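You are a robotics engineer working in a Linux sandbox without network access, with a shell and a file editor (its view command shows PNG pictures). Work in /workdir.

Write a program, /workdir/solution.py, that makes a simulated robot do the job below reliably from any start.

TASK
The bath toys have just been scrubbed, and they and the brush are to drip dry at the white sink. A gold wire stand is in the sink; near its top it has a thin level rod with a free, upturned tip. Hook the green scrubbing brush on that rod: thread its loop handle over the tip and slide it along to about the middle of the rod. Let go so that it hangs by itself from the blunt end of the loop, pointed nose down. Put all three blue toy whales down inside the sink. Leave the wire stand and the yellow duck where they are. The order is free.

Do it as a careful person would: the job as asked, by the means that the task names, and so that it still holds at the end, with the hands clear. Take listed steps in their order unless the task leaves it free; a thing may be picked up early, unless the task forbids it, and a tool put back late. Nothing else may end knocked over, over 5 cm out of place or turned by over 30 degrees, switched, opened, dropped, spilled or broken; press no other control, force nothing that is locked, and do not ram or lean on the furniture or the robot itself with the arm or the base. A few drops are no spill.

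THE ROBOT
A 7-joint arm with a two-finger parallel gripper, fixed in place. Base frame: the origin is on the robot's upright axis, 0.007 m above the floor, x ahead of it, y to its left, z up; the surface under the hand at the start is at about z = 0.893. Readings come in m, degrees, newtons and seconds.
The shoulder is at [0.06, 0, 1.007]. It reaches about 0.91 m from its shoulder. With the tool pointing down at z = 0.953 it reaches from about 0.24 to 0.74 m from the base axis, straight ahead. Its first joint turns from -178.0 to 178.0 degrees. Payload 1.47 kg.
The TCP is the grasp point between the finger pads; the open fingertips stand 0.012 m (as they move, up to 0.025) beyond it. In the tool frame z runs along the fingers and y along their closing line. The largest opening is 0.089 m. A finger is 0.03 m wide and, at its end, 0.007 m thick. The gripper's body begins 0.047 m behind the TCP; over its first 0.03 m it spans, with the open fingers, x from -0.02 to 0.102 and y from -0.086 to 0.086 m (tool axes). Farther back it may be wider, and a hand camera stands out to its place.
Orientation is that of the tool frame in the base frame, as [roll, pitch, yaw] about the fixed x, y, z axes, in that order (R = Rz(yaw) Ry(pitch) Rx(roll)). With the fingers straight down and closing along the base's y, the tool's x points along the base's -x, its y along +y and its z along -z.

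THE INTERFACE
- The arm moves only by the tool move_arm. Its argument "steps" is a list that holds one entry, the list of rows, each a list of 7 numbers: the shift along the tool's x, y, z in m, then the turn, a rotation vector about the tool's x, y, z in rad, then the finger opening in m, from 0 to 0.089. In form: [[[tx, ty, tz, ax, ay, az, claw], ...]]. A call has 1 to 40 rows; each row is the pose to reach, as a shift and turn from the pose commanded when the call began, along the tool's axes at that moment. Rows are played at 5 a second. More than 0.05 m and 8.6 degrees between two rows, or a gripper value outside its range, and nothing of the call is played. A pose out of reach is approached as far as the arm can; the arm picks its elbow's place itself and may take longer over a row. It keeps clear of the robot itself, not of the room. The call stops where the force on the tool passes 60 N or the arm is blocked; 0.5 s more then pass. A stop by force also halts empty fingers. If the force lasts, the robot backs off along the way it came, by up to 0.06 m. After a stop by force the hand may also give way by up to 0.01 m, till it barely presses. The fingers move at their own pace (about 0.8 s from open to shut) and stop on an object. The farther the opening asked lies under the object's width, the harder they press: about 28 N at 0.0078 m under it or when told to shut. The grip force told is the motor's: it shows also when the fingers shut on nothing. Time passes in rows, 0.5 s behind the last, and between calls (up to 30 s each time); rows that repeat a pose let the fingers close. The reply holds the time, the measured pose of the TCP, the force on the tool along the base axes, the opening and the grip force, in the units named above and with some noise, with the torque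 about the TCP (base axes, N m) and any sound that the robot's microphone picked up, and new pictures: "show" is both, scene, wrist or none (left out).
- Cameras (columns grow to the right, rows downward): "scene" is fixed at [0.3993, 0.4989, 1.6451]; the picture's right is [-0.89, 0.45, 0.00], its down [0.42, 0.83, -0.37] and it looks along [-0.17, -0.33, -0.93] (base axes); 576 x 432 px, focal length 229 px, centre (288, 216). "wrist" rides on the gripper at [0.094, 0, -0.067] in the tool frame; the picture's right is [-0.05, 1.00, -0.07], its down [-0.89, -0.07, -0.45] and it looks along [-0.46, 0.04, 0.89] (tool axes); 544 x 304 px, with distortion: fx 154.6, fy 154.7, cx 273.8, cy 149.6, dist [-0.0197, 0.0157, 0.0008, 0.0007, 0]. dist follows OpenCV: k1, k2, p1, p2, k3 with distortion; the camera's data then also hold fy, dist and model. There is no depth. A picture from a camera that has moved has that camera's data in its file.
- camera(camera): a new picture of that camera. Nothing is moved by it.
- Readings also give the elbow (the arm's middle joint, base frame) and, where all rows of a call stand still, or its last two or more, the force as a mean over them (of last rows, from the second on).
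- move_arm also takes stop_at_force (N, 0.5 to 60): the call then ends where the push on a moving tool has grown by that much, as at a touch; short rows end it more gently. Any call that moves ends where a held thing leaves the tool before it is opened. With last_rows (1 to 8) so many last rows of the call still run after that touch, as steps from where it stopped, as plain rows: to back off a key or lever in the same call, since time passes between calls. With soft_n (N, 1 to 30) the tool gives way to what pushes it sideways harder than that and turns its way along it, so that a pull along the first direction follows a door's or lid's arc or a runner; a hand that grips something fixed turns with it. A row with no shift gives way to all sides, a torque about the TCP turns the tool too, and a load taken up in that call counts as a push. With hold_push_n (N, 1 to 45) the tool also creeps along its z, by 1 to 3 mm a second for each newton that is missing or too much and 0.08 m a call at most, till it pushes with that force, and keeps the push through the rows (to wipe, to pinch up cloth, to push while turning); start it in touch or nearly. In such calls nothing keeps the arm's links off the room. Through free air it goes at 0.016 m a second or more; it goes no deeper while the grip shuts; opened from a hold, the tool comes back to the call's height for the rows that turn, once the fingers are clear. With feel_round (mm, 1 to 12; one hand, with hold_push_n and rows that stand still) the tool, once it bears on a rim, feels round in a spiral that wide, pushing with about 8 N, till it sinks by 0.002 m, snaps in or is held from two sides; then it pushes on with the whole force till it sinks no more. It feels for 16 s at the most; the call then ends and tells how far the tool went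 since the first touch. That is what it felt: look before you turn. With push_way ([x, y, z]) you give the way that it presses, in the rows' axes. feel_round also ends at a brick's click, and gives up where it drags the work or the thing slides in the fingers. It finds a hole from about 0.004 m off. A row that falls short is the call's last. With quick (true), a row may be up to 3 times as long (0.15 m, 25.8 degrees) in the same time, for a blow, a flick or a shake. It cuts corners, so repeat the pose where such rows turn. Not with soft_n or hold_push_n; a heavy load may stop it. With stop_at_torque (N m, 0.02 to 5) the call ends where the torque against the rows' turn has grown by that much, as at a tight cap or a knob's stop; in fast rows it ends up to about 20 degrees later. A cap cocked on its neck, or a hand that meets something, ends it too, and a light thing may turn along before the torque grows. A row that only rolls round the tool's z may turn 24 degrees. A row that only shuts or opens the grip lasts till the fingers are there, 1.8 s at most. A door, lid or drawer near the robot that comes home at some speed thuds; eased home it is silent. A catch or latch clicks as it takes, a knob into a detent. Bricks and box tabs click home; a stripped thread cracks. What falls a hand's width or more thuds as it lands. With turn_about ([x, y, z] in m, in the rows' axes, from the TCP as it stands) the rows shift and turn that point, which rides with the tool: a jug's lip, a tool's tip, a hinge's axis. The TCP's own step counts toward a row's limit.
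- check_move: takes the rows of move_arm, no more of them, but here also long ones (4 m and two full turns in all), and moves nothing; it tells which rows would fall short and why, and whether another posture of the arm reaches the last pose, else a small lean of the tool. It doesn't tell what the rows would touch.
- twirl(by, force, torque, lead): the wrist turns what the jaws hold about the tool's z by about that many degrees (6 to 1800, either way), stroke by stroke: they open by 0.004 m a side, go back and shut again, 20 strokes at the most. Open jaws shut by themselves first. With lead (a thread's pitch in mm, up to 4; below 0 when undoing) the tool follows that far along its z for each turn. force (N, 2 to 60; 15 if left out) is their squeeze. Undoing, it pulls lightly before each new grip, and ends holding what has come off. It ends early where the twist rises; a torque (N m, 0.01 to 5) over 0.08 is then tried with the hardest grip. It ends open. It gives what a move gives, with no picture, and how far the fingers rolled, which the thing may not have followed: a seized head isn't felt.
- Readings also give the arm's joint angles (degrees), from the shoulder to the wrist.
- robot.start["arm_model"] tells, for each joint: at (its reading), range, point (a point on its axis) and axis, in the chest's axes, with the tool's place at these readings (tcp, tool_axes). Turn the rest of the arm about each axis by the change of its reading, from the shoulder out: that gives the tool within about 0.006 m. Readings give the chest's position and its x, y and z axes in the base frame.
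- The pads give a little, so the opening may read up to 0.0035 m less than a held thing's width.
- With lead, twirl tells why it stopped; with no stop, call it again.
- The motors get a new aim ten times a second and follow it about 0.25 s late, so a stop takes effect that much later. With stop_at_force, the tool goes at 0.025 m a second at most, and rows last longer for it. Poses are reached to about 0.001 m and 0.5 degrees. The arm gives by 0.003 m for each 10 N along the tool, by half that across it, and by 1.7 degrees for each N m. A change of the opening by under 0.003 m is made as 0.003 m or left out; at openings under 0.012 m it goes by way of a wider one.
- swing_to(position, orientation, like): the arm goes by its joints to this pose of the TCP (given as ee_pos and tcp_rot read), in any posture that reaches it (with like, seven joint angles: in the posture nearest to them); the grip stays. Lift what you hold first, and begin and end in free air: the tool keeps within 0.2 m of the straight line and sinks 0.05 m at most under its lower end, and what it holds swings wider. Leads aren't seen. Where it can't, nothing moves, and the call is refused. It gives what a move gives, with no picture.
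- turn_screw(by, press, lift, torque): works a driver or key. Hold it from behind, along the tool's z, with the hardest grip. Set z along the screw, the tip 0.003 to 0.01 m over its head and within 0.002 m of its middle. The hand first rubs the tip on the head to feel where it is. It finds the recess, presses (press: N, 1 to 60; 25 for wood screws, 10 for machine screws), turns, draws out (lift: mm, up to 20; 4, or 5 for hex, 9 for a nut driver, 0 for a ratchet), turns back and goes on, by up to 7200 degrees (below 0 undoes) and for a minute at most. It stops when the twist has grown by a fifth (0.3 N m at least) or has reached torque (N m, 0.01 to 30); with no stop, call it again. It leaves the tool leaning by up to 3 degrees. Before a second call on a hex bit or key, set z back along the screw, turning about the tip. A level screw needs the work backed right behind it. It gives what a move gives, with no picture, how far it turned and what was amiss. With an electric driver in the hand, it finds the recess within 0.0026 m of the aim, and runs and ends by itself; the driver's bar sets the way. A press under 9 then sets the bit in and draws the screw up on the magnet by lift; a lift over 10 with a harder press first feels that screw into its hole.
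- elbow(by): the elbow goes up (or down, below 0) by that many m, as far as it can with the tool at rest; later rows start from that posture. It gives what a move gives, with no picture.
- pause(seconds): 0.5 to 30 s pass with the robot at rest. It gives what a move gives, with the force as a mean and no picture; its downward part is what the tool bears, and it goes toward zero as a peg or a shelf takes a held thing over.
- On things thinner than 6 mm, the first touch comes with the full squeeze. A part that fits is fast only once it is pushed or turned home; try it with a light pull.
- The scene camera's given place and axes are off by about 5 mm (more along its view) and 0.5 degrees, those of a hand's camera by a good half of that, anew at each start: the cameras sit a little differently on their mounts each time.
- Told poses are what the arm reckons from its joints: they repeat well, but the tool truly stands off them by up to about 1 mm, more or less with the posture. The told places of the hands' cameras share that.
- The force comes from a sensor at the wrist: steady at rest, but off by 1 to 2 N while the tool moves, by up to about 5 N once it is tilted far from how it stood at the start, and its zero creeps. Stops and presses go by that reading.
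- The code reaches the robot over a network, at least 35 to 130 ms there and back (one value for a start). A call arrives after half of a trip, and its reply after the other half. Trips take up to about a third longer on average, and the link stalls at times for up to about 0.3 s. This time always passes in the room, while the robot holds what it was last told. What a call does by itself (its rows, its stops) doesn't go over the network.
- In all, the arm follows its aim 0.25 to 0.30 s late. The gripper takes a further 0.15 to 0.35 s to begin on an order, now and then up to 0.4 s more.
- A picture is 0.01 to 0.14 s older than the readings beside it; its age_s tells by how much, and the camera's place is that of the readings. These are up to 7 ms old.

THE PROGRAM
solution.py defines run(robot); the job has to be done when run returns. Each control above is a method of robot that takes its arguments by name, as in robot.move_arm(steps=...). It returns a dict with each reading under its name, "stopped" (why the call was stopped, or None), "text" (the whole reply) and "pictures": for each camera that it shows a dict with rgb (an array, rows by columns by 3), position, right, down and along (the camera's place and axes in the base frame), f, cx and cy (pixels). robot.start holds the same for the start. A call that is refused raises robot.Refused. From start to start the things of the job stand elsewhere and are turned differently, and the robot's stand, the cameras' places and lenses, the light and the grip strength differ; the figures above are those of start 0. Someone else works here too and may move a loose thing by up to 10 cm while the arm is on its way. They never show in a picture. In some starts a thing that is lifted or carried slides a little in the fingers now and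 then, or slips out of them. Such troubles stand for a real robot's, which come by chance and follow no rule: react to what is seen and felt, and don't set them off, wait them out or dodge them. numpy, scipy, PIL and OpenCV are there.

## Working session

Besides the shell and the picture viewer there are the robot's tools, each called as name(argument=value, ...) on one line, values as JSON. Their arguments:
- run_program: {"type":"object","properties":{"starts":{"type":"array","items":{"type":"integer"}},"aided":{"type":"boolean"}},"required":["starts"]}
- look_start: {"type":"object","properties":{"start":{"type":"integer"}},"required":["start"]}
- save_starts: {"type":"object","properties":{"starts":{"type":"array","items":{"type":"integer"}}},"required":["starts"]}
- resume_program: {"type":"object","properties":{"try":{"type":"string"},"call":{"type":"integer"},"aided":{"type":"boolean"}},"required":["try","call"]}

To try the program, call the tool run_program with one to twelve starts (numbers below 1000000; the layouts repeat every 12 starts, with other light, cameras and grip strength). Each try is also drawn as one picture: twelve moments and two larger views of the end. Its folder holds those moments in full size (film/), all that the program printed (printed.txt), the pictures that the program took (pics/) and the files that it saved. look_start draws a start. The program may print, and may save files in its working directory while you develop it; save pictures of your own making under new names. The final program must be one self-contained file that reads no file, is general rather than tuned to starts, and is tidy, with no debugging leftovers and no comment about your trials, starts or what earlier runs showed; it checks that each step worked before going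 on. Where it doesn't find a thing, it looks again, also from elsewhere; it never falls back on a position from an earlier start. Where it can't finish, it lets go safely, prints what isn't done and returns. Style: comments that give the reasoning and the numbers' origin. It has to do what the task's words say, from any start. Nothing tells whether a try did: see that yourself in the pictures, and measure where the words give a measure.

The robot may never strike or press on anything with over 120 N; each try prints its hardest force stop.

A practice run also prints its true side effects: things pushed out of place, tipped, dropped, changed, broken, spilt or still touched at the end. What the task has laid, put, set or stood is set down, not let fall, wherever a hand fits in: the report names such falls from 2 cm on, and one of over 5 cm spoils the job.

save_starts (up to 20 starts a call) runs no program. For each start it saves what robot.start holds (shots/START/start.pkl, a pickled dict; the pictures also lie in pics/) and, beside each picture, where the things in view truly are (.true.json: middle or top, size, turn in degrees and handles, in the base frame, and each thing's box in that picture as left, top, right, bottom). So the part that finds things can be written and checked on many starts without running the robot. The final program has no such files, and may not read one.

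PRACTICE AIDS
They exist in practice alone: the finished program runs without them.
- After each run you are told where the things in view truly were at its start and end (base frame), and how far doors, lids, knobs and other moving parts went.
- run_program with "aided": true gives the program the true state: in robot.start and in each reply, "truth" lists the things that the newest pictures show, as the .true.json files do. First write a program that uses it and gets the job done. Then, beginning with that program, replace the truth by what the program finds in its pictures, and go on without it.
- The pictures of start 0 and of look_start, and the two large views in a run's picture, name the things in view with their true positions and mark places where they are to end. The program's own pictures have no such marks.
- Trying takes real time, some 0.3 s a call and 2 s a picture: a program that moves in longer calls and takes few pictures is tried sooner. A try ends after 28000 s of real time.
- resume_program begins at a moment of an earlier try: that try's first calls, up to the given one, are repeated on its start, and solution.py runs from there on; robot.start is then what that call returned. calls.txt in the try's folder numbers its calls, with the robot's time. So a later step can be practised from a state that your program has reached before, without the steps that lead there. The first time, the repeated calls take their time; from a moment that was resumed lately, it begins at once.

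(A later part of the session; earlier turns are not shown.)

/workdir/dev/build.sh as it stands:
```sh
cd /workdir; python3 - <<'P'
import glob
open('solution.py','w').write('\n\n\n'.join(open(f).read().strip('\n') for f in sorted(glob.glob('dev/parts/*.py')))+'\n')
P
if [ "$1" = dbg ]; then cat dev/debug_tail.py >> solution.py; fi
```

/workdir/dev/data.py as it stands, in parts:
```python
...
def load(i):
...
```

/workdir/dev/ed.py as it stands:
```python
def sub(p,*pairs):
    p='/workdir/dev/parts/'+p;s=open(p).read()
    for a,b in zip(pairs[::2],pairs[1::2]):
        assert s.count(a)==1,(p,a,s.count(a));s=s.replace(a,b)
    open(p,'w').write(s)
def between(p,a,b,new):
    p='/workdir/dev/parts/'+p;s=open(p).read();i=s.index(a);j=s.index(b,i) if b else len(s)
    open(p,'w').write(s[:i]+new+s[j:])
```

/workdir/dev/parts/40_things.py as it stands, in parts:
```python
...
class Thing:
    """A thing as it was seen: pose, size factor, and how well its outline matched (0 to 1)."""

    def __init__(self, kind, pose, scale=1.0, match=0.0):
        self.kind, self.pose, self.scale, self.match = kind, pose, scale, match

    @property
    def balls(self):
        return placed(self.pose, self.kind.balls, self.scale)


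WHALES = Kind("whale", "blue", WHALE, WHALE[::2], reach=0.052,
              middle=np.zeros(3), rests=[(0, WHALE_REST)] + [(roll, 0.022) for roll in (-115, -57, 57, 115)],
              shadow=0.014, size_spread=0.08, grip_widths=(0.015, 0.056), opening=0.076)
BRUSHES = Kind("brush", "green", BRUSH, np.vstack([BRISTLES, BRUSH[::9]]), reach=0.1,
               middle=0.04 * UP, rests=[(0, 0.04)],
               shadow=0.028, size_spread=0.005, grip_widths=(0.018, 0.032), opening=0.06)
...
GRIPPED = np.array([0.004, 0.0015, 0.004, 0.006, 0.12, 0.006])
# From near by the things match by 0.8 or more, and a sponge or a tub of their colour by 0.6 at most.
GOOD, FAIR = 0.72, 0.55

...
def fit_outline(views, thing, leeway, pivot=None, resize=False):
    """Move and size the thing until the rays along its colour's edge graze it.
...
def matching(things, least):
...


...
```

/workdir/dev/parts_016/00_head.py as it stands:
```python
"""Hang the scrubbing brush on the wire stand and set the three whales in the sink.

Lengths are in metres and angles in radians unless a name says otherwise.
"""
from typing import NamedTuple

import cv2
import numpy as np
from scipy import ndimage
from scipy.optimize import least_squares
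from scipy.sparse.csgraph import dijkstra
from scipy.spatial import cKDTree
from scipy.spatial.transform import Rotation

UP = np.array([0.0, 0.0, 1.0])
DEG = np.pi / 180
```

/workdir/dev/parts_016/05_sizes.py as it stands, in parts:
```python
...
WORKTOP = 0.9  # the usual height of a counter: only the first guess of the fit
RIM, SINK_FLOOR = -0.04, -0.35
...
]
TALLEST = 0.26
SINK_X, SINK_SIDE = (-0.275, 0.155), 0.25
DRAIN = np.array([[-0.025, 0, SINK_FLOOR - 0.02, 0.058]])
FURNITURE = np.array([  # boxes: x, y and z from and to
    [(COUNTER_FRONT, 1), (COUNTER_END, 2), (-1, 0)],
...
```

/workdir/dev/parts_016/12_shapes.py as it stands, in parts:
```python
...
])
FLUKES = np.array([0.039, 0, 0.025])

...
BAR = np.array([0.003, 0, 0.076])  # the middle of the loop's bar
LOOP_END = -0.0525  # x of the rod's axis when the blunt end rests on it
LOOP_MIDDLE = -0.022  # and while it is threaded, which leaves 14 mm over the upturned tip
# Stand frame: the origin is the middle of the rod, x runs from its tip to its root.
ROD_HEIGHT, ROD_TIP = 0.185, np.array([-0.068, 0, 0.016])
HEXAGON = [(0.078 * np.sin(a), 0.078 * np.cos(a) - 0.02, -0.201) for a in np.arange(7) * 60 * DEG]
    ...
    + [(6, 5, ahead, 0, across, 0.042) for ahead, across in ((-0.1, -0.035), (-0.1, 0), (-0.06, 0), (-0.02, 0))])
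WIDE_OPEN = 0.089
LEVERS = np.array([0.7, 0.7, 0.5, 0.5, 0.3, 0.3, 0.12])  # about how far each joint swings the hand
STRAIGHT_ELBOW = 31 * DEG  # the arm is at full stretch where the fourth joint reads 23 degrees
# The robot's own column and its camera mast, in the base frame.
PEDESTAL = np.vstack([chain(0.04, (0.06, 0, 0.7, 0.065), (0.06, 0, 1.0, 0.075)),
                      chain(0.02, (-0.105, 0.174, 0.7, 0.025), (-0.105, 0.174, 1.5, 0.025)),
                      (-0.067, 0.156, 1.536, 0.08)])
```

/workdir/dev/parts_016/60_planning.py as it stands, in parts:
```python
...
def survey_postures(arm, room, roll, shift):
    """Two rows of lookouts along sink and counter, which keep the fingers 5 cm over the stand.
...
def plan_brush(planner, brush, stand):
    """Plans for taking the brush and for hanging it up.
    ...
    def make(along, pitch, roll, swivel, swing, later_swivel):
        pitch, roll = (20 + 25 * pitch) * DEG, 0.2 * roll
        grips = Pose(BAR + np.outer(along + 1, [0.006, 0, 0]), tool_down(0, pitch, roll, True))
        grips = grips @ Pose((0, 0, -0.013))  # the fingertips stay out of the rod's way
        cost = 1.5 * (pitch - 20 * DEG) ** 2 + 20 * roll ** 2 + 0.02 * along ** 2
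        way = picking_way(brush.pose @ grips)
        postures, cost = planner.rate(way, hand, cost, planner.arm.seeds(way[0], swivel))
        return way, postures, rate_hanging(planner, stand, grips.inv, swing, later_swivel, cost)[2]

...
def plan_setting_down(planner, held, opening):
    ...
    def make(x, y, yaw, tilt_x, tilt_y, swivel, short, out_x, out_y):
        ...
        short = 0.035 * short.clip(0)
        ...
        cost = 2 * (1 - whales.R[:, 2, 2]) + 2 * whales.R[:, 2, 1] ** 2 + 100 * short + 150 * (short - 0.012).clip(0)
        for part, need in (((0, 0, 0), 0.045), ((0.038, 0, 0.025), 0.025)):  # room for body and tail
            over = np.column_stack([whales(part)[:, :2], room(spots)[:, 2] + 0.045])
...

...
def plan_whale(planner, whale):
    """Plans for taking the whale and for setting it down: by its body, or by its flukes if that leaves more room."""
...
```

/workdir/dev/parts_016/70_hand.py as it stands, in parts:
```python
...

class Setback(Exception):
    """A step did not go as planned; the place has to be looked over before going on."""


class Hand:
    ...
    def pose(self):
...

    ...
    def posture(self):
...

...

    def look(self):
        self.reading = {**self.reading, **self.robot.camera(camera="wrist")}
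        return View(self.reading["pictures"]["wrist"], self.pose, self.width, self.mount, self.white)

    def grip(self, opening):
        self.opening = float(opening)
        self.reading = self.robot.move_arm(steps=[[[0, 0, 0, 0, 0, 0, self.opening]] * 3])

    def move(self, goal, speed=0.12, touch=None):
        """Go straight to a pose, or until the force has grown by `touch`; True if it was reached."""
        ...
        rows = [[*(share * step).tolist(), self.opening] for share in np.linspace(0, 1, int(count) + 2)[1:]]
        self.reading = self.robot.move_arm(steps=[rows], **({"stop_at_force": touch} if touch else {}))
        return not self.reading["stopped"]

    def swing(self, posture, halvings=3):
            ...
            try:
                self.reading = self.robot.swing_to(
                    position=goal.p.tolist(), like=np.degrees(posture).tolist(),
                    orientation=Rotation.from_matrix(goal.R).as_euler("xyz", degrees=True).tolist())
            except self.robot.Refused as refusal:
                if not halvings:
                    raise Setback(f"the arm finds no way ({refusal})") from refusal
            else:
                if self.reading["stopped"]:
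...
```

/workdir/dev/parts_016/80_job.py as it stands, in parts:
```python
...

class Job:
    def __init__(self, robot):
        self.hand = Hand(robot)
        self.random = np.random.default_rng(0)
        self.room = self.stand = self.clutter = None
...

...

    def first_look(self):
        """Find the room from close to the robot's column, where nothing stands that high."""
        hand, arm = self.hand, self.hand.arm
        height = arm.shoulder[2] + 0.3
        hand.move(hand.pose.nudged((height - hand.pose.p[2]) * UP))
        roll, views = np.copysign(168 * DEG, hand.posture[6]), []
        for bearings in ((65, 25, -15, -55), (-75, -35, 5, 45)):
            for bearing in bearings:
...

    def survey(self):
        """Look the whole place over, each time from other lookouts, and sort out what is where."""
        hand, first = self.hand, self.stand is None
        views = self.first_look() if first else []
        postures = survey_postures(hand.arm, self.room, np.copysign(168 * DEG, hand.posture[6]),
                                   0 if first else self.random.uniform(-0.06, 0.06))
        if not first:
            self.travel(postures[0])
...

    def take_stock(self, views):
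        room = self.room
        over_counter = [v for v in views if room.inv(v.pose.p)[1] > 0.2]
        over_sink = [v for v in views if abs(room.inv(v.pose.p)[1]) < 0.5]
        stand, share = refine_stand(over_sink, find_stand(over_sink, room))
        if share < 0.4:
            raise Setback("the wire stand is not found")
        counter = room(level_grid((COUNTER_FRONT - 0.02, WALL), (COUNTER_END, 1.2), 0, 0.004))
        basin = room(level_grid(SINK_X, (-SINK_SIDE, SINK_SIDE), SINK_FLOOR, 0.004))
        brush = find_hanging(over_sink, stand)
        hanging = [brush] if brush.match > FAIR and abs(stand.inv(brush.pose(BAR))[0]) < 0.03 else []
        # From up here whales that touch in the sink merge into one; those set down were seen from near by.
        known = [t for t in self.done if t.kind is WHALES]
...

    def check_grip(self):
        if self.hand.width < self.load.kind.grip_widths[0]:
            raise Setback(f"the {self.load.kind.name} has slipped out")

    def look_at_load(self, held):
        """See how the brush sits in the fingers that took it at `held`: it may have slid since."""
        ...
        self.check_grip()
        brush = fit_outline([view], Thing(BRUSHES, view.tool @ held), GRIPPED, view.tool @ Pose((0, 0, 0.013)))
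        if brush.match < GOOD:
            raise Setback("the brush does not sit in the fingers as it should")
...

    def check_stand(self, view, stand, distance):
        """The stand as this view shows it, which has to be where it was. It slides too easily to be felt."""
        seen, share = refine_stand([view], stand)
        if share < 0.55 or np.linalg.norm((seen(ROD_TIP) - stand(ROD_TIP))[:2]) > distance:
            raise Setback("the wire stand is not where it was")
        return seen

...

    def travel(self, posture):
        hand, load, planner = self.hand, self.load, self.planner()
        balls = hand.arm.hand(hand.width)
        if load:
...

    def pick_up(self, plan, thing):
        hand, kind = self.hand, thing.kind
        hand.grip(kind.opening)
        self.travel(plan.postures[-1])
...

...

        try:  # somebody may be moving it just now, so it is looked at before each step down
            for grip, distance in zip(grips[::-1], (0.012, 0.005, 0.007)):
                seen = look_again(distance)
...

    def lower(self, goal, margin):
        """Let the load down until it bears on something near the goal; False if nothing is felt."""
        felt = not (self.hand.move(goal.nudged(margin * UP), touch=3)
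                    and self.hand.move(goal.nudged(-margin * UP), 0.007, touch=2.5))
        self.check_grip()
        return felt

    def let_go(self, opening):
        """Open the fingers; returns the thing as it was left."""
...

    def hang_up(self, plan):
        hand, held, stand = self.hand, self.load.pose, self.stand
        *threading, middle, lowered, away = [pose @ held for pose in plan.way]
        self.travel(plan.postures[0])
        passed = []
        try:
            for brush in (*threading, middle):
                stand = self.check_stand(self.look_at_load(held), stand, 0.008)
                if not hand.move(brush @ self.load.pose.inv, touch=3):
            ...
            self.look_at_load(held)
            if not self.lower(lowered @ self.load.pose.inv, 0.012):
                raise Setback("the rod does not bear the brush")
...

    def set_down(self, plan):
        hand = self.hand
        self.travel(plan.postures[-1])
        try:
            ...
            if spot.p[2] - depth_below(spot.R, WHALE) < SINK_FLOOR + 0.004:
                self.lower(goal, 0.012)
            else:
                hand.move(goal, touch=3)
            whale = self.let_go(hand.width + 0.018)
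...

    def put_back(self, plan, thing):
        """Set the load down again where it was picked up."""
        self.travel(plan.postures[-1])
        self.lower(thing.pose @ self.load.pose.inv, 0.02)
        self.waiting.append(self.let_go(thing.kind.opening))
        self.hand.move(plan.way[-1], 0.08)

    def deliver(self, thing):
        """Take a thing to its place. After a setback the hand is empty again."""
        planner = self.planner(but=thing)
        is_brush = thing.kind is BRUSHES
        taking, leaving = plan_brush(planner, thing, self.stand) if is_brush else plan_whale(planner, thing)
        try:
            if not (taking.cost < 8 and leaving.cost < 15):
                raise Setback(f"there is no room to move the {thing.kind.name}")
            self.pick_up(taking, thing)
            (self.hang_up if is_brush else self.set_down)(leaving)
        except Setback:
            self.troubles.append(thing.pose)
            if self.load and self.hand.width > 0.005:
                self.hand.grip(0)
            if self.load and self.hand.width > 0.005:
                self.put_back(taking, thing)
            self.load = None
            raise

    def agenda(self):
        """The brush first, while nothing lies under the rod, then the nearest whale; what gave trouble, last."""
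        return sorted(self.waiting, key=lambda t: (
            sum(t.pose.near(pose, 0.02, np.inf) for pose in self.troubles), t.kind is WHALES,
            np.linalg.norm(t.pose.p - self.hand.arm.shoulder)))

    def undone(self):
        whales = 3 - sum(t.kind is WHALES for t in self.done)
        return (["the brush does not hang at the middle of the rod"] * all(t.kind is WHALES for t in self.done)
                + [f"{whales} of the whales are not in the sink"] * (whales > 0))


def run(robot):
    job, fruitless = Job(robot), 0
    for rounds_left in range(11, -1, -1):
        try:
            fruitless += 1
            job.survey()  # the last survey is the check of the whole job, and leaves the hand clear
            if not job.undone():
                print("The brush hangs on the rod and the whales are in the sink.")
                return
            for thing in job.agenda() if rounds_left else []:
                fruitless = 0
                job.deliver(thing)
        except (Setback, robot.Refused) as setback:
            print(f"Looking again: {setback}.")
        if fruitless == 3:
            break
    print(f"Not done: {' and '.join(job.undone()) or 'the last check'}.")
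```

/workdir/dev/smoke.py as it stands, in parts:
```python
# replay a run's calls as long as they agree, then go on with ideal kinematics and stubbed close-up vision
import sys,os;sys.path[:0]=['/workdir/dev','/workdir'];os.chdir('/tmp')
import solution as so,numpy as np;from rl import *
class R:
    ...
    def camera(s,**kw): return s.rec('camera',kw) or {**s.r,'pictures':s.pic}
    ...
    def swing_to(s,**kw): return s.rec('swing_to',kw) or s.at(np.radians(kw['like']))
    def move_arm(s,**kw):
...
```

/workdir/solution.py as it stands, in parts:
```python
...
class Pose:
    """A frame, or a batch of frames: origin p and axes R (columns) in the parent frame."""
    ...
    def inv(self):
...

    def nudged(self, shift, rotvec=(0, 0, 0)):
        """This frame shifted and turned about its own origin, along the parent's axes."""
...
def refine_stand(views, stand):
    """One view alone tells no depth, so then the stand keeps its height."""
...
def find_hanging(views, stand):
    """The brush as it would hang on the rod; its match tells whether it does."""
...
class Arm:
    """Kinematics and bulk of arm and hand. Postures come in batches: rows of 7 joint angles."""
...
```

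```bash
cd /workdir && cat > /tmp/e.py <<'EOF'
import sys;sys.path.insert(0,'/workdir/dev')
from ed import *
between('00_head.py','"""Hang','from typing','''"""Hang the scrubbing brush on the wire stand and set the three whales in the sink.

The wrist camera looks the place over from two rows of lookouts. There is no depth, so known
shapes are fitted to many pictures at once: the counter's and the sink's edges, the stand's wires,
and the coloured outlines of brush and whales. All else that stands about is carved out of the
same pictures as an obstacle.

The robot does not keep clear of the room by itself, so every grip, posture and way is chosen on a
model of the whole arm. Each step is checked by sight or by touch. After a setback the hand puts
back what it holds and the place is looked over again; the same look ends the job.

Lengths are in metres and angles in radians unless a name says otherwise.
"""
''')
sub('12_shapes.py',
'FLUKES = np.array([0.039, 0, 0.025])','FLUKES = np.array([0.039, 0, 0.025])  # the middle of the raised tail fin',
'''WIDE_OPEN = 0.089
''','',
'ROD_HEIGHT, ROD_TIP = 0.185, np.array([-0.068, 0, 0.016])','''ROD_HEIGHT = 0.185  # over the counter
ROD_TIP = np.array([-0.068, 0, 0.016])
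ROD_MIDDLE = 0.025  # the middle third of its length, and the error of seeing it''')
sub('05_sizes.py','TALLEST = 0.26\n','TALLEST = 0.26  # a large bottle\n',
'SINK_X, SINK_SIDE = (-0.275, 0.155), 0.25\n','SINK_X, SINK_SIDE = (-0.275, 0.155), 0.25  # the basin\'s inside\n',
'0.058]])\n','0.058]])  # a ball that covers it\n')
sub('40_things.py',
'# From near by the things match by 0.8 or more, and a sponge or a tub of their colour by 0.6 at most.\n',
'''# An outline that is a pixel off all round overlaps by 0.8, one laid on a larger patch of its colour by 0.6.
# GOOD tells these apart; FAIR does where a thing is expected, and may be shaded or partly hidden.
''')
between('70_hand.py','class Setback','    @property\n    def pose','''WIDE_OPEN = 0.089


class Setback(Exception):
    """A step did not go as planned; the place has to be looked over before going on."""


class Refusal(Setback):
    """The robot did not take an order, and has not moved."""


class Hand:
    """The robot's controls, in terms of postures and base-frame poses."""

    def __init__(self, robot):
        self.robot, self.reading, self.opening = robot, robot.start, WIDE_OPEN
        self.mount, self.white = Pose(), np.ones(3, np.float32)
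        self.arm = Arm(robot.start, self.pose.inv @ self.look().pose)

    def _order(self, control, **arguments):
        try:
            self.reading = {**self.reading, **control(**arguments)}
        except self.robot.Refused as refusal:
            raise Refusal(f"the robot refuses a move ({refusal})") from refusal

''')
sub('70_hand.py',
'self.reading = {**self.reading, **self.robot.camera(camera="wrist")}','self._order(self.robot.camera, camera="wrist")',
'self.reading = self.robot.move_arm(steps=[[[0, 0, 0, 0, 0, 0, self.opening]] * 3])','self._order(self.robot.move_arm, steps=[[[0, 0, 0, 0, 0, 0, self.opening]] * 3])',
'self.reading = self.robot.move_arm(steps=[rows], **','self._order(self.robot.move_arm, steps=[rows], **',
'''                self.reading = self.robot.swing_to(
                    position=goal.p.tolist(), like=np.degrees(posture).tolist(),
                    orientation=Rotation.from_matrix(goal.R).as_euler("xyz", degrees=True).tolist())
            except self.robot.Refused as refusal:
                if not halvings:
                    raise Setback(f"the arm finds no way ({refusal})") from refusal
''','''                self._order(self.robot.swing_to, position=goal.p.tolist(), like=np.degrees(posture).tolist(),
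                            orientation=Rotation.from_matrix(goal.R).as_euler("xyz", degrees=True).tolist())
            except Refusal:
                if not halvings:
                    raise
''')
sub('80_job.py',
'''class Job:
    def __init__''','''class Job:
    """What is known of the place, and the steps of the work."""

    def __init__''',
'''        height = arm.shoulder[2] + 0.3
''','''        height = WORKTOP + 0.407  # as high as the arm gets there with the tool pointing down
''',
'''        roll, views = np.copysign(168 * DEG, hand.posture[6]), []
''','''        roll, views = self.outward_roll(), []
''',
'''    def first_look(self):''','''    def outward_roll(self):
        """The nearer end of the wrist's roll, less 10 degrees: there the camera looks away from the robot."""
        return np.copysign(168 * DEG, self.hand.posture[6])

    def first_look(self):''',
'''        views = self.first_look() if first else []
        postures = survey_postures(hand.arm, self.room, np.copysign(168 * DEG, hand.posture[6]),
                                   0 if first else self.random.uniform(-0.06, 0.06))
''','''        shift = self.random.uniform(-0.06, 0.06) if self.room else 0
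        views = self.first_look() if first else []
        postures = survey_postures(hand.arm, self.room, self.outward_roll(), shift)
''',
'''    def take_stock(self, views):
''','''    def take_stock(self, views):
        """Find the stand, the things that are in their places, those that are not yet, and all the rest."""
''',
'''        if share < 0.4:
''','''        if share < 0.4:  # the wires hide one another, and some vanish against the wood
''',
'''        brush = find_hanging(over_sink, stand)
        hanging = [brush] if brush.match > FAIR and abs(stand.inv(brush.pose(BAR))[0]) < 0.03 else []
''','''        hanging = matching([find_hanging(over_sink, stand)], FAIR)
''',
'''    def check_stand(self, view, stand, distance):
        """The stand as this view shows it, which has to be where it was. It slides too easily to be felt."""
        seen, share = refine_stand([view], stand)
        if share < 0.55 or np.linalg.norm((seen(ROD_TIP) - stand(ROD_TIP))[:2]) > distance:
''','''    def check_stand(self, view, stand):
        """The stand as this view shows it, which has to be where it was: it slides too easily to be felt.

        One view places the tip within 5 mm; about twice that is a shift.
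        """
        seen, share = refine_stand([view], stand)
        if share < 0.45 or np.linalg.norm((seen(ROD_TIP) - stand(ROD_TIP))[:2]) > 0.009:
''',
'self.look_at_load(held), stand, 0.008)','self.look_at_load(held), stand)',
'''        brush = fit_outline([view], Thing(BRUSHES, view.tool @ held), GRIPPED, view.tool @ Pose((0, 0, 0.013)))
''','''        pads = view.tool @ Pose((0, 0, BAR_DEPTH))
        brush = fit_outline([view], Thing(BRUSHES, view.tool @ held), GRIPPED, pads)
''',
'''    def travel(self, posture):
''','''    def travel(self, posture):
        """Go to a posture on a way that is nowhere tighter, by a touch, than at its ends."""
''',
'''    def pick_up(self, plan, thing):
''','''    def pick_up(self, plan, thing):
        """Come down on the thing in three steps, grip it and lift it."""
''',
'''        try:  # somebody may be moving it just now, so it is looked at before each step down
''','''        # Somebody may be moving it just now, so it is looked at before each step down and before the grip.
        # The distances are what two looks may differ by: more after the survey, and where fingers hide it.
        try:
''',
'''        """Let the load down until it bears on something near the goal; False if nothing is felt."""
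''','''        """Let the load down until it bears on something near the goal; False if nothing is felt.

        The forces lie just over the 2 N by which the sensor errs while the tool moves.
        """
''',
'''    def hang_up(self, plan):
''','''    def hang_up(self, plan):
        """Thread the loop over the tip, slide it to the middle, rest it on the rod and let go.

        Before each step the brush is seen afresh. If anything is amiss, it is taken off the way it came.
        """
''',
'''self.lower(lowered @ self.load.pose.inv, 0.012)''','''self.lower(lowered @ self.load.pose.inv)''',
'''    def lower(self, goal, margin):''','''    def lower(self, goal):''',
'''        felt = not (self.hand.move(goal.nudged(margin * UP), touch=3)
''','''        margin = 0.012  # twice the error of a height seen
        felt = not (self.hand.move(goal.nudged(margin * UP), touch=3)
''',
'''    def set_down(self, plan):
''','''    def set_down(self, plan):
        """Take the whale down to the sink's floor, let go, see that it lies there and leave the sink."""
''',
'''                self.lower(goal, 0.012)
            else:
''','''                self.lower(goal)  # held by its flukes it tips rather than bears, so no touch is required
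            else:  # the rim leaves the wrist no room for the last bit
''')
between('80_job.py','    def put_back','    def agenda','''    def put_back(self, plan, thing):
        """Set the load down again where it was picked up or, with no way there, on whatever is under it."""
        hand = self.hand
        try:
            self.travel(plan.postures[-1])
            goal = thing.pose @ self.load.pose.inv
        except Setback:
            self.check_grip()
            goal = Pose((*hand.pose.p[:2], self.room.p[2] + SINK_FLOOR), hand.pose.R)
        over = hand.pose
        try:
            self.lower(goal)
            self.waiting.append(self.let_go(thing.kind.opening))
        finally:
            hand.move(over, 0.08)

    def deliver(self, thing):
        """Take a thing to its place. After a setback the hand is empty again."""
        planner = self.planner(but=thing)
        is_brush = thing.kind is BRUSHES
        taking, leaving = plan_brush(planner, thing, self.stand) if is_brush else plan_whale(planner, thing)
        try:
            if not (taking.cost < 8 and leaving.cost < 15):  # more than the oversize of hull and balls explains
                raise Setback(f"there is no room to move the {thing.kind.name}")
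            self.pick_up(taking, thing)
            (self.hang_up if is_brush else self.set_down)(leaving)
        except Setback:
            self.troubles.append(thing.pose)
            if self.load:
                self.hand.grip(0)  # fingers that have just lost their load are still closing
                self.check_grip()
                self.put_back(taking, thing)
            raise
        finally:
            self.load = None

''')
between('80_job.py','    def undone',None,'''    def undone(self):
        """What is left of the job, in words."""
        hangs = any(t.kind is BRUSHES and abs(self.stand.inv(t.pose(BAR))[0]) < ROD_MIDDLE for t in self.done)
        whales = sum(t.kind is WHALES for t in self.done)
        return (["the brush does not hang at the middle of the rod"] * (not hangs)
                + [f"the sink is seen to hold {whales} of the 3 whales"] * (whales < 3))


def run(robot):
    job, fruitless = Job(robot), 0
    for rounds_left in range(11, -1, -1):  # about three attempts for each of the four things
        try:
            fruitless += 1
            job.survey()  # the last survey is the check of the whole job, and leaves the hand clear
            if not job.undone():
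                print("The brush hangs on the rod and the whales are in the sink.")
                return
            for thing in job.agenda() if rounds_left else []:
                fruitless = 0
                job.deliver(thing)
        except Setback as setback:
            print(f"Looking again: {setback}.")
        if fruitless == 3:  # three surveys running have found nothing to work on
            break
    print(f"Not done: {' and '.join(job.undone()) or 'the last check'}.")
''')
sub('12_shapes.py',"LOOP_END = -0.0525","BAR_DEPTH = 0.013  # it is held so far beyond the TCP, which keeps the fingertips out of the rod's way\nLOOP_END = -0.0525")
sub('60_planning.py',"""        grips = grips @ Pose((0, 0, -0.013))  # the fingertips stay out of the rod's way
""","""        grips = grips @ Pose((0, 0, -BAR_DEPTH))
""","((0.038, 0, 0.025), 0.025)","(FLUKES, 0.025)")
sub('80_job.py',"""        height = WORKTOP + 0.407  # as high as the arm gets there with the tool pointing down
""","""        height = arm.shoulder[2] + 0.3  # about as high as the tool gets there while it points down
""")
EOF
python3 /tmp/e.py && sh dev/build.sh dbg && timeout 550 python3 dev/smoke.py 016_start32 | tail; grep -v '^   #' /tmp/log.txt | tail -5 | cut -c1-150; sh dev/build.sh; awk 'length>120' solution.py; python3 - <<'P'
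import ast,re
src=open('/workdir/solution.py').read();t=ast.parse(src)
names=[n.name for n in ast.walk(t) if isinstance(n,(ast.FunctionDef,ast.ClassDef))]+[x.id for n in t.body if isinstance(n,ast.Assign) for tt in n.targets for x in ast.walk(tt) if isinstance(x,ast.Name)]
print([n for n in names if len(re.findall(r'\b'+n+r'\b',src))<2])
for f in ast.walk(t):
    if isinstance(f,ast.FunctionDef):
        st={x.id for x in ast.walk(f) if isinstance(x,ast.Name) and isinstance(x.ctx,ast.Store)}|{a.arg for a in f.args.args};ld={x.id for x in ast.walk(f) if isinstance(x,ast.Name) and isinstance(x.ctx,ast.Load)}
        if st-ld-{'_'}:print(f.name,st-ld-{'_'})
P
```

```text
LIVE from 49
Looking again: the arm was stopped (the held thing left the tool; the commanded pose is now the measured one).
The brush hangs on the rod and the whales are in the sink.

 plan_brush [1.6s] cost 0.03 room[-0.065  0.372  0.076] z[ 0.23  0.23 -0.94] arm 194(#20) hand 90 fing 52 || cost 0.03 room[-0.271  0.177  0.166] z[ 0
 route [0.3s] 3 risk 0.00
 route [0.1s] 2 risk 0.00
 route [0.1s] 2 risk 0.01
The brush hangs on the rod and the whales are in the sink.
['__call__', '__matmul__', '__getitem__']
check_stand {'self'}
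```

```bash
cd /workdir && cat > /tmp/e.py <<'EOF'
import sys;sys.path.insert(0,'/workdir/dev')
from ed import *
sub('70_hand.py','''    def look(self):''','''    @property
    def shut(self):
        """Whether the fingers have met: nothing here is thinner than 5 mm."""
        return self.width < 0.005

    def look(self):''')
sub('80_job.py',
'if self.hand.width < self.load.kind.grip_widths[0]:','if self.hand.shut:',
'''    def check_stand(self, view, stand):''','''    @staticmethod
    def check_stand(view, stand):''')
EOF
python3 /tmp/e.py && sh dev/build.sh dbg && timeout 550 python3 dev/smoke.py 016_start24 | tail -3; sh dev/build.sh; tail -5 solution.py
```

```text
LIVE from 52
The brush hangs on the rod and the whales are in the sink.

        except Setback as setback:
            print(f"Looking again: {setback}.")
        if fruitless == 3:  # three surveys running have found nothing to work on
            break
    print(f"Not done: {' and '.join(job.undone()) or 'the last check'}.")
```

```bash
cd /workdir && sh dev/build.sh dbg
```

```text
(no output)
```

run_program(starts=[100,101,102,103,104,105,106,107,108,109,110,111])

```text
start 100: the program ran to its end; ended at 326 s after 204 calls; force stops 0; side effects: none; picture: runs/017_start100/film.png
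truly, at the start (base frame, m): scrubbing brush middle [0.621, -0.04, 0.937], turned -49.0 degrees; roll stand arm top [0.351, -0.458, 1.08], turned -118.0 degrees; toy whale middle [0.573, 0.142, 0.92], turned -107.0 degrees; utility sink middle [0.365, -0.639, 0.425], turned -129.0 degrees; toy whale middle [0.842, -0.095, 0.92], turned 53.0 degrees; toy whale middle [0.776, 0.087, 0.92], turned 7.0 degrees; sun lotion bottle flip lid middle [0.512, -0.299, 1.072], turned to -0.0 degrees (shut 0.0, open 150.0)
truly, at the end (base frame, m): scrubbing brush middle [0.353, -0.452, 1.025], turned 62.0 degrees; roll stand arm top [0.351, -0.458, 1.08], turned -118.0 degrees; toy whale middle [0.215, -0.665, 0.57], turned 139.0 degrees; utility sink middle [0.365, -0.639, 0.425], turned -129.0 degrees; toy whale middle [0.253, -0.587, 0.57], turned -130.0 degrees; toy whale middle [0.164, -0.604, 0.57], turned 103.0 degrees; tap spout middle [0.491, -0.742, 1.125], turned to 0.0 degrees (shut 0.0, open 60.0); measuring jug middle [0.069, -0.978, 0.969], turned 171.0 degrees
truly, parts that move: sun lotion bottle flip lid turns from 0 (shut) to 150 (open) degrees: -0 at the start, -0 to -0 on the way, -0 at the end; washing machine soap drawer slides from 0 (shut) to 200 (open) mm: 0 at the start, 0 to 0 on the way, 0 at the end; tap spout turns from 0 (shut) to 60 (open) degrees: 0 at the start, 0 to 0 on the way, 0 at the end; cold tap turns from 0 (shut) to 85 (open) degrees: -0 at the start, -0 to -0 on the way, -0 at the end; hot tap turns from 0 (shut) to 85 (open) degrees: 0 at the start, 0 to 0 on the way, 0 at the end
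Looking again: the brush is not where it was.
The brush hangs on the rod and the whales are in the sink.

start 101: the program ran to its end; ended at 264 s after 164 calls; force stops 0; side effects: none; picture: runs/017_start101/film.png
truly, at the start (base frame, m): scrubbing brush middle [0.515, 0.052, 0.94], turned 15.0 degrees; roll stand arm top [0.517, -0.186, 1.083], turned -105.0 degrees; toy whale middle [0.517, 0.391, 0.921], turned -95.0 degrees; utility sink middle [0.64, -0.326, 0.428], turned -94.0 degrees; toy whale middle [0.48, 0.312, 0.921], turned -101.0 degrees; toy whale middle [0.339, 0.228, 0.921], turned -168.0 degrees
truly, at the end (base frame, m): scrubbing brush middle [0.521, -0.182, 1.028], turned 75.0 degrees; roll stand arm top [0.517, -0.186, 1.083], turned -105.0 degrees; toy whale middle [0.474, -0.457, 0.571], turned -108.0 degrees; utility sink middle [0.64, -0.326, 0.428], turned -94.0 degrees; toy whale middle [0.553, -0.486, 0.571], turned -62.0 degrees; toy whale middle [0.552, -0.395, 0.571], turned -171.0 degrees; tap spout middle [0.802, -0.336, 1.128], turned to 0.0 degrees (shut 0.0, open 60.0); measuring jug middle [0.598, -0.774, 0.972], turned -154.0 degrees
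truly, parts that move: saline bottle flip lid turns from 0 (shut) to 150 (open) degrees: -0 at the start, -0 to -0 on the way, -0 at the end; tap spout turns from 0 (shut) to 60 (open) degrees: 0 at the start, 0 to 0 on the way, 0 at the end; hot tap turns from 0 (shut) to 85 (open) degrees: 0 at the start, 0 to 0 on the way, 0 at the end; cold tap turns from 0 (shut) to 85 (open) degrees: -0 at the start, -0 to -0 on the way, -0 at the end
The brush hangs on the rod and the whales are in the sink.

start 102: the program ran to its end; ended at 237 s after 159 calls; force stops 0; side effects: none; picture: runs/017_start102/film.png
truly, at the start (base frame, m): scrubbing brush middle [0.426, 0.064, 0.951], turned -75.0 degrees; roll stand arm top [0.536, -0.178, 1.094], turned -76.0 degrees; toy whale middle [0.564, 0.324, 0.935], turned -116.0 degrees; utility sink middle [0.683, -0.313, 0.439], turned -90.0 degrees; toy whale middle [0.601, 0.21, 0.935], turned -123.0 degrees; toy whale middle [0.6, 0.127, 0.935], turned -177.0 degrees
truly, at the end (base frame, m): scrubbing brush middle [0.535, -0.172, 1.039], turned 102.0 degrees; roll stand arm top [0.536, -0.178, 1.094], turned -76.0 degrees; toy whale middle [0.495, -0.392, 0.585], turned -74.0 degrees; utility sink middle [0.683, -0.313, 0.439], turned -90.0 degrees; toy whale middle [0.542, -0.467, 0.585], turned -59.0 degrees; toy whale middle [0.601, -0.402, 0.585], turned 102.0 degrees; tap spout middle [0.846, -0.311, 1.139], turned to 0.0 degrees (shut 0.0, open 60.0)
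truly, parts that move: tap spout turns from 0 (shut) to 60 (open) degrees: 0 at the start, 0 to 0 on the way, 0 at the end; hot tap turns from 0 (shut) to 85 (open) degrees: 0 at the start, 0 to 0 on the way, 0 at the end; cold tap turns from 0 (shut) to 85 (open) degrees: -0 at the start, -0 to -0 on the way, -0 at the end
The brush hangs on the rod and the whales are in the sink.

start 103: the program ran to its end; ended at 247 s after 162 calls; force stops 0; side effects: none; picture: runs/017_start103/film.png
truly, at the start (base frame, m): scrubbing brush middle [0.299, 0.433, 0.944], turned -27.0 degrees; roll stand arm top [0.505, 0.235, 1.087], turned -44.0 degrees; toy whale middle [0.203, 0.645, 0.928], turned 106.0 degrees; utility sink middle [0.703, 0.21, 0.432], turned -51.0 degrees; toy whale middle [0.169, 0.843, 0.928], turned -20.0 degrees; toy whale middle [0.108, 0.726, 0.928], turned 164.0 degrees; rubber duck middle [0.002, 0.689, 0.922], turned 129.0 degrees
truly, at the end (base frame, m): scrubbing brush middle [0.501, 0.239, 1.032], turned 135.0 degrees; roll stand arm top [0.505, 0.235, 1.087], turned -44.0 degrees; toy whale middle [0.732, 0.066, 0.578], turned -80.0 degrees; utility sink middle [0.703, 0.21, 0.432], turned -51.0 degrees; toy whale middle [0.683, -0.034, 0.578], turned -153.0 degrees; toy whale middle [0.644, 0.074, 0.578], turned -31.0 degrees; tap spout middle [0.83, 0.312, 1.132], turned to 0.0 degrees (shut 0.0, open 60.0)
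truly, parts that move: tap spout turns from 0 (shut) to 60 (open) degrees: 0 at the start, 0 to 0 on the way, 0 at the end; shampoo bottle flip lid turns from 0 (shut) to 150 (open) degrees: -0 at the start, -0 to -0 on the way, -0 at the end; hot tap turns from 0 (shut) to 85 (open) degrees: 0 at the start, 0 to 0 on the way, 0 at the end; cold tap turns from 0 (shut) to 85 (open) degrees: -0 at the start, -0 to -0 on the way, -0 at the end
The brush hangs on the rod and the whales are in the sink.

start 104: the program ran to its end; ended at 290 s after 197 calls; force stops 0; side effects: none; picture: runs/017_start104/film.png
truly, at the start (base frame, m): scrubbing brush middle [0.573, 0.051, 0.947], turned 38.0 degrees; roll stand arm top [0.478, -0.162, 1.089], turned -88.0 degrees; toy whale middle [0.514, 0.364, 0.929], turned -96.0 degrees; utility sink middle [0.608, -0.325, 0.435], turned -95.0 degrees; toy whale middle [0.578, 0.503, 0.929], turned 11.0 degrees; toy whale middle [0.634, 0.304, 0.929], turned 0.0 degrees
truly, at the end (base frame, m): scrubbing brush middle [0.478, -0.154, 1.035], turned 91.0 degrees; roll stand arm top [0.478, -0.16, 1.089], turned -88.0 degrees; toy whale middle [0.51, -0.408, 0.579], turned 13.0 degrees; utility sink middle [0.608, -0.325, 0.435], turned -95.0 degrees; toy whale middle [0.593, -0.422, 0.579], turned -94.0 degrees; toy whale middle [0.427, -0.443, 0.579], turned -106.0 degrees; tap spout middle [0.77, -0.34, 1.135], turned to 0.0 degrees (shut 0.0, open 60.0)
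truly, parts that move: serum bottle flip lid turns from 0 (shut) to 150 (open) degrees: -0 at the start, -0 to -0 on the way, -0 at the end; tap spout turns from 0 (shut) to 60 (open) degrees: 0 at the start, 0 to 0 on the way, 0 at the end; hand soap pump slides from 0 (shut) to 12 (open) mm: -0 at the start, -0 to -0 on the way, -0 at the end; hot tap turns from 0 (shut) to 85 (open) degrees: 0 at the start, 0 to 0 on the way, 0 at the end; second counter drawer slides from 0 (shut) to 390 (open) mm: 0 at the start, 0 to 0 on the way, 0 at the end
Looking again: the brush is not where it was.
The brush hangs on the rod and the whales are in the sink.

start 105: the program ran to its end; ended at 298 s after 198 calls; force stops 0; side effects: none; picture: runs/017_start105/film.png
truly, at the start (base frame, m): scrubbing brush middle [0.443, 0.229, 0.933], turned 145.0 degrees; roll stand arm top [0.485, -0.191, 1.075], turned -85.0 degrees; toy whale middle [0.546, 0.496, 0.917], turned -95.0 degrees; utility sink middle [0.613, -0.355, 0.421], turned -96.0 degrees; toy whale middle [0.582, 0.355, 0.917], turned -85.0 degrees; toy whale middle [0.405, 0.471, 0.917], turned -125.0 degrees
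truly, at the end (base frame, m): scrubbing brush middle [0.485, -0.185, 1.021], turned 95.0 degrees; roll stand arm top [0.485, -0.191, 1.075], turned -85.0 degrees; toy whale middle [0.585, -0.431, 0.567], turned -83.0 degrees; utility sink middle [0.613, -0.355, 0.421], turned -96.0 degrees; toy whale middle [0.497, -0.417, 0.567], turned -41.0 degrees; toy whale middle [0.489, -0.51, 0.567], turned -32.0 degrees; tap spout middle [0.775, -0.372, 1.121], turned to 0.0 degrees (shut 0.0, open 60.0); measuring jug middle [0.552, -0.8, 0.965], turned -156.0 degrees
truly, parts that move: shower gel bottle flip lid turns from 0 (shut) to 150 (open) degrees: -0 at the start, -0 to -0 on the way, -0 at the end; tap spout turns from 0 (shut) to 60 (open) degrees: 0 at the start, 0 to 0 on the way, 0 at the end; hot tap turns from 0 (shut) to 85 (open) degrees: 0 at the start, 0 to 0 on the way, 0 at the end; hand soap pump slides from 0 (shut) to 12 (open) mm: -0 at the start, -0 to -0 on the way, -0 at the end; cold tap turns from 0 (shut) to 85 (open) degrees: -0 at the start, -0 to -0 on the way, -0 at the end
Looking again: the brush is not where it was.
The brush hangs on the rod and the whales are in the sink.

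start 106: the program ran to its end; ended at 335 s after 164 calls; force stops 0; side effects: none; picture: runs/017_start106/film.png
truly, at the start (base frame, m): scrubbing brush middle [0.539, -0.026, 0.937], turned 155.0 degrees; roll stand arm top [0.467, -0.403, 1.08], turned -103.0 degrees; toy whale middle [0.334, 0.102, 0.918], turned 91.0 degrees; utility sink middle [0.579, -0.549, 0.426], turned -96.0 degrees; toy whale middle [0.565, 0.318, 0.918], turned 78.0 degrees; toy whale middle [0.686, 0.355, 0.918], turned -2.0 degrees
truly, at the end (base frame, m): scrubbing brush middle [0.469, -0.398, 1.025], turned 76.0 degrees; roll stand arm top [0.467, -0.403, 1.08], turned -103.0 degrees; toy whale middle [0.316, -0.654, 0.562], turned -9.0 degrees; utility sink middle [0.579, -0.549, 0.426], turned -96.0 degrees; toy whale middle [0.359, -0.614, 0.568], turned 91.0 degrees; toy whale middle [0.389, -0.718, 0.566], turned 142.0 degrees; tap spout middle [0.74, -0.567, 1.126], turned to 0.0 degrees (shut 0.0, open 60.0)
truly, parts that move: sun lotion bottle flip lid turns from 0 (shut) to 150 (open) degrees: -0 at the start, -0 to -0 on the way, -0 at the end; tap spout turns from 0 (shut) to 60 (open) degrees: 0 at the start, 0 to 0 on the way, 0 at the end; hand soap pump slides from 0 (shut) to 12 (open) mm: -0 at the start, -0 to -0 on the way, -0 at the end; hot tap turns from 0 (shut) to 85 (open) degrees: 0 at the start, 0 to 0 on the way, 0 at the end; washing machine soap drawer slides from 0 (shut) to 200 (open) mm: 0 at the start, 0 to 0 on the way, 0 at the end; washing machine program dial turns from 0 (shut) to 315 (open) degrees: -0 at the start, -0 to -0 on the way, -0 at the end; tumble dryer start button slides from 0 (shut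) to 2 (open) mm: -0 at the start, -0 to -0 on the way, -0 at the end; toilet gel bottle flip lid turns from 0 (shut) to 150 (open) degrees: -0 at the start, -0 to -0 on the way, -0 at the end
The brush hangs on the rod and the whales are in the sink.

start 107: the program ran to its end; ended at 249 s after 164 calls; force stops 0; side effects: none; picture: runs/017_start107/film.png
truly, at the start (base frame, m): scrubbing brush middle [0.616, 0.127, 0.948], turned 100.0 degrees; roll stand arm top [0.568, -0.148, 1.09], turned -81.0 degrees; toy whale middle [0.547, 0.25, 0.931], turned -155.0 degrees; utility sink middle [0.697, -0.275, 0.436], turned -88.0 degrees; toy whale middle [0.529, 0.4, 0.931], turned -21.0 degrees; toy whale middle [0.406, 0.267, 0.931], turned 123.0 degrees; shower gel bottle flip lid middle [0.457, 0.125, 1.093], turned to -0.0 degrees (shut 0.0, open 150.0); shower gel bottle middle [0.457, 0.125, 0.998], turned -153.0 degrees
truly, at the end (base frame, m): scrubbing brush middle [0.569, -0.141, 1.036], turned 99.0 degrees; roll stand arm top [0.568, -0.148, 1.09], turned -81.0 degrees; toy whale middle [0.545, -0.373, 0.581], turned -97.0 degrees; utility sink middle [0.697, -0.275, 0.436], turned -88.0 degrees; toy whale middle [0.58, -0.433, 0.581], turned 71.0 degrees; toy whale middle [0.633, -0.367, 0.581], turned 4.0 degrees; tap spout middle [0.86, -0.269, 1.136], turned to 0.0 degrees (shut 0.0, open 60.0)
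truly, parts that move: shower gel bottle flip lid turns from 0 (shut) to 150 (open) degrees: -0 at the start, -0 to -0 on the way, -0 at the end; serum bottle flip lid turns from 0 (shut) to 150 (open) degrees: -0 at the start, -0 to -0 on the way, -0 at the end; tap spout turns from 0 (shut) to 60 (open) degrees: 0 at the start, 0 to 0 on the way, 0 at the end; self tan bottle flip lid turns from 0 (shut) to 150 (open) degrees: -0 at the start, -0 to -0 on the way, -0 at the end; hot tap turns from 0 (shut) to 85 (open) degrees: 0 at the start, 0 to 0 on the way, 0 at the end; cold tap turns from 0 (shut) to 85 (open) degrees: -0 at the start, -0 to -0 on the way, -0 at the end; second counter drawer slides from 0 (shut) to 390 (open) mm: 0 at the start, 0 to 0 on the way, 0 at the end
The brush hangs on the rod and the whales are in the sink.

start 108: the program ran to its end; ended at 252 s after 160 calls; force stops 0; side effects: none; picture: runs/017_start108/film.png
truly, at the start (base frame, m): scrubbing brush middle [0.359, 0.14, 0.935], turned 82.0 degrees; roll stand arm top [0.518, -0.125, 1.078], turned -86.0 degrees; toy whale middle [0.351, 0.616, 0.918], turned -67.0 degrees; utility sink middle [0.653, -0.251, 0.423], turned -83.0 degrees; toy whale middle [0.548, 0.222, 0.918], turned 127.0 degrees; toy whale middle [0.527, 0.497, 0.918], turned -70.0 degrees; shower gel bottle flip lid middle [0.274, 0.329, 1.08], turned to -0.0 degrees (shut 0.0, open 150.0); shower gel bottle middle [0.274, 0.329, 0.985], turned 128.0 degrees; laundry capsule middle [0.642, 0.209, 0.907], turned 90.0 degrees; laundry capsule middle [0.636, 0.258, 0.907], turned 92.0 degrees; laundry capsule middle [0.631, 0.306, 0.907], turned 92.0 degrees
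truly, at the end (base frame, m): scrubbing brush middle [0.519, -0.119, 1.023], turned 93.0 degrees; roll stand arm top [0.518, -0.125, 1.078], turned -86.0 degrees; toy whale middle [0.48, -0.328, 0.568], turned -83.0 degrees; utility sink middle [0.653, -0.251, 0.423], turned -83.0 degrees; toy whale middle [0.561, -0.377, 0.568], turned -172.0 degrees; toy whale middle [0.621, -0.402, 0.568], turned 140.0 degrees; tap spout middle [0.815, -0.232, 1.123], turned to 0.0 degrees (shut 0.0, open 60.0)
truly, parts that move: shower gel bottle flip lid turns from 0 (shut) to 150 (open) degrees: -0 at the start, -0 to -0 on the way, -0 at the end; tap spout turns from 0 (shut) to 60 (open) degrees: 0 at the start, 0 to 0 on the way, 0 at the end; hot tap turns from 0 (shut) to 85 (open) degrees: 0 at the start, 0 to 0 on the way, 0 at the end; cold tap turns from 0 (shut) to 85 (open) degrees: -0 at the start, -0 to -0 on the way, -0 at the end; second counter drawer slides from 0 (shut) to 390 (open) mm: 0 at the start, 0 to 0 on the way, 0 at the end
The brush hangs on the rod and the whales are in the sink.

start 109: the program ran to its end; ended at 264 s after 163 calls; force stops 0; side effects: none; picture: runs/017_start109/film.png
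truly, at the start (base frame, m): scrubbing brush middle [0.601, 0.104, 0.944], turned 93.0 degrees; roll stand arm top [0.542, -0.164, 1.086], turned -71.0 degrees; toy whale middle [0.511, 0.395, 0.928], turned 117.0 degrees; utility sink middle [0.693, -0.304, 0.432], turned -87.0 degrees; toy whale middle [0.531, 0.242, 0.928], turned 12.0 degrees; toy whale middle [0.575, 0.54, 0.928], turned 95.0 degrees; travel wash bottle flip lid middle [0.364, 0.171, 1.07], turned to -0.0 degrees (shut 0.0, open 150.0); travel wash bottle middle [0.364, 0.171, 0.984], turned -169.0 degrees; laundry capsule middle [0.711, 0.208, 0.916], turned 88.0 degrees; laundry capsule middle [0.756, 0.167, 0.916], turned 98.0 degrees
truly, at the end (base frame, m): scrubbing brush middle [0.542, -0.159, 1.032], turned 111.0 degrees; roll stand arm top [0.542, -0.164, 1.086], turned -71.0 degrees; toy whale middle [0.551, -0.422, 0.578], turned 144.0 degrees; utility sink middle [0.693, -0.304, 0.432], turned -87.0 degrees; toy whale middle [0.627, -0.408, 0.578], turned 14.0 degrees; toy whale middle [0.517, -0.343, 0.578], turned -177.0 degrees; tap spout middle [0.855, -0.296, 1.132], turned to 0.0 degrees (shut 0.0, open 60.0)
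truly, parts that move: travel wash bottle flip lid turns from 0 (shut) to 150 (open) degrees: -0 at the start, -0 to -0 on the way, -0 at the end; tap spout turns from 0 (shut) to 60 (open) degrees: 0 at the start, 0 to 0 on the way, 0 at the end; hand soap pump slides from 0 (shut) to 12 (open) mm: -0 at the start, -0 to -0 on the way, -0 at the end; hot tap turns from 0 (shut) to 85 (open) degrees: 0 at the start, 0 to 0 on the way, 0 at the end; cold tap turns from 0 (shut) to 85 (open) degrees: -0 at the start, -0 to -0 on the way, -0 at the end
The brush hangs on the rod and the whales are in the sink.

start 110: the program ran to its end; ended at 250 s after 163 calls; force stops 0; side effects: none; picture: runs/017_start110/film.png
truly, at the start (base frame, m): scrubbing brush middle [0.47, 0.209, 0.94], turned 138.0 degrees; roll stand arm top [0.5, -0.152, 1.082], turned -72.0 degrees; toy whale middle [0.296, 0.299, 0.923], turned 132.0 degrees; utility sink middle [0.644, -0.264, 0.428], turned -85.0 degrees; toy whale middle [0.427, 0.402, 0.923], turned 49.0 degrees; toy whale middle [0.529, 0.422, 0.923], turned 94.0 degrees; tap spout middle [0.806, -0.249, 1.128], turned to 0.0 degrees (shut 0.0, open 60.0)
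truly, at the end (base frame, m): scrubbing brush middle [0.498, -0.146, 1.028], turned 106.0 degrees; roll stand arm top [0.5, -0.152, 1.082], turned -72.0 degrees; toy whale middle [0.571, -0.368, 0.573], turned -29.0 degrees; utility sink middle [0.644, -0.264, 0.428], turned -85.0 degrees; toy whale middle [0.498, -0.423, 0.573], turned -35.0 degrees; toy whale middle [0.658, -0.413, 0.573], turned 35.0 degrees; tap spout middle [0.806, -0.249, 1.128], turned to 0.0 degrees (shut 0.0, open 60.0)
truly, parts that move: tap spout turns from 0 (shut) to 60 (open) degrees: 0 at the start, 0 to 0 on the way, 0 at the end; hot tap turns from 0 (shut) to 85 (open) degrees: 0 at the start, 0 to 0 on the way, 0 at the end; hand soap pump slides from 0 (shut) to 12 (open) mm: -0 at the start, -0 to -0 on the way, -0 at the end; cold tap turns from 0 (shut) to 85 (open) degrees: -0 at the start, -0 to -0 on the way, -0 at the end; second counter drawer slides from 0 (shut) to 390 (open) mm: 0 at the start, 0 to 0 on the way, 0 at the end
The brush hangs on the rod and the whales are in the sink.

start 111: the program ran to its end; ended at 253 s after 162 calls; force stops 0; side effects: none; picture: runs/017_start111/film.png
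truly, at the start (base frame, m): scrubbing brush middle [0.466, 0.088, 0.932], turned -72.0 degrees; roll stand arm top [0.474, -0.139, 1.075], turned -72.0 degrees; toy whale middle [0.327, 0.159, 0.915], turned 123.0 degrees; utility sink middle [0.617, -0.28, 0.42], turned -92.0 degrees; toy whale middle [0.328, 0.599, 0.915], turned 112.0 degrees; toy whale middle [0.539, 0.388, 0.915], turned -123.0 degrees; sun lotion bottle flip lid middle [0.361, 0.428, 1.067], turned to -0.0 degrees (shut 0.0, open 150.0); sun lotion bottle middle [0.361, 0.428, 0.977], turned 140.0 degrees
truly, at the end (base frame, m): scrubbing brush middle [0.47, -0.134, 1.02], turned 107.0 degrees; roll stand arm top [0.474, -0.139, 1.075], turned -72.0 degrees; toy whale middle [0.559, -0.387, 0.565], turned -22.0 degrees; utility sink middle [0.617, -0.28, 0.42], turned -92.0 degrees; toy whale middle [0.514, -0.323, 0.565], turned 30.0 degrees; toy whale middle [0.465, -0.424, 0.565], turned -79.0 degrees; tap spout middle [0.78, -0.286, 1.12], turned to 0.0 degrees (shut 0.0, open 60.0)
truly, parts that move: sun lotion bottle flip lid turns from 0 (shut) to 150 (open) degrees: -0 at the start, -0 to -0 on the way, -0 at the end; tap spout turns from 0 (shut) to 60 (open) degrees: 0 at the start, 0 to 0 on the way, 0 at the end; hot tap turns from 0 (shut) to 85 (open) degrees: 0 at the start, 0 to 0 on the way, 0 at the end; cold tap turns from 0 (shut) to 85 (open) degrees: -0 at the start, -0 to -0 on the way, -0 at the end
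The brush hangs on the rod and the whales are in the sink.
```

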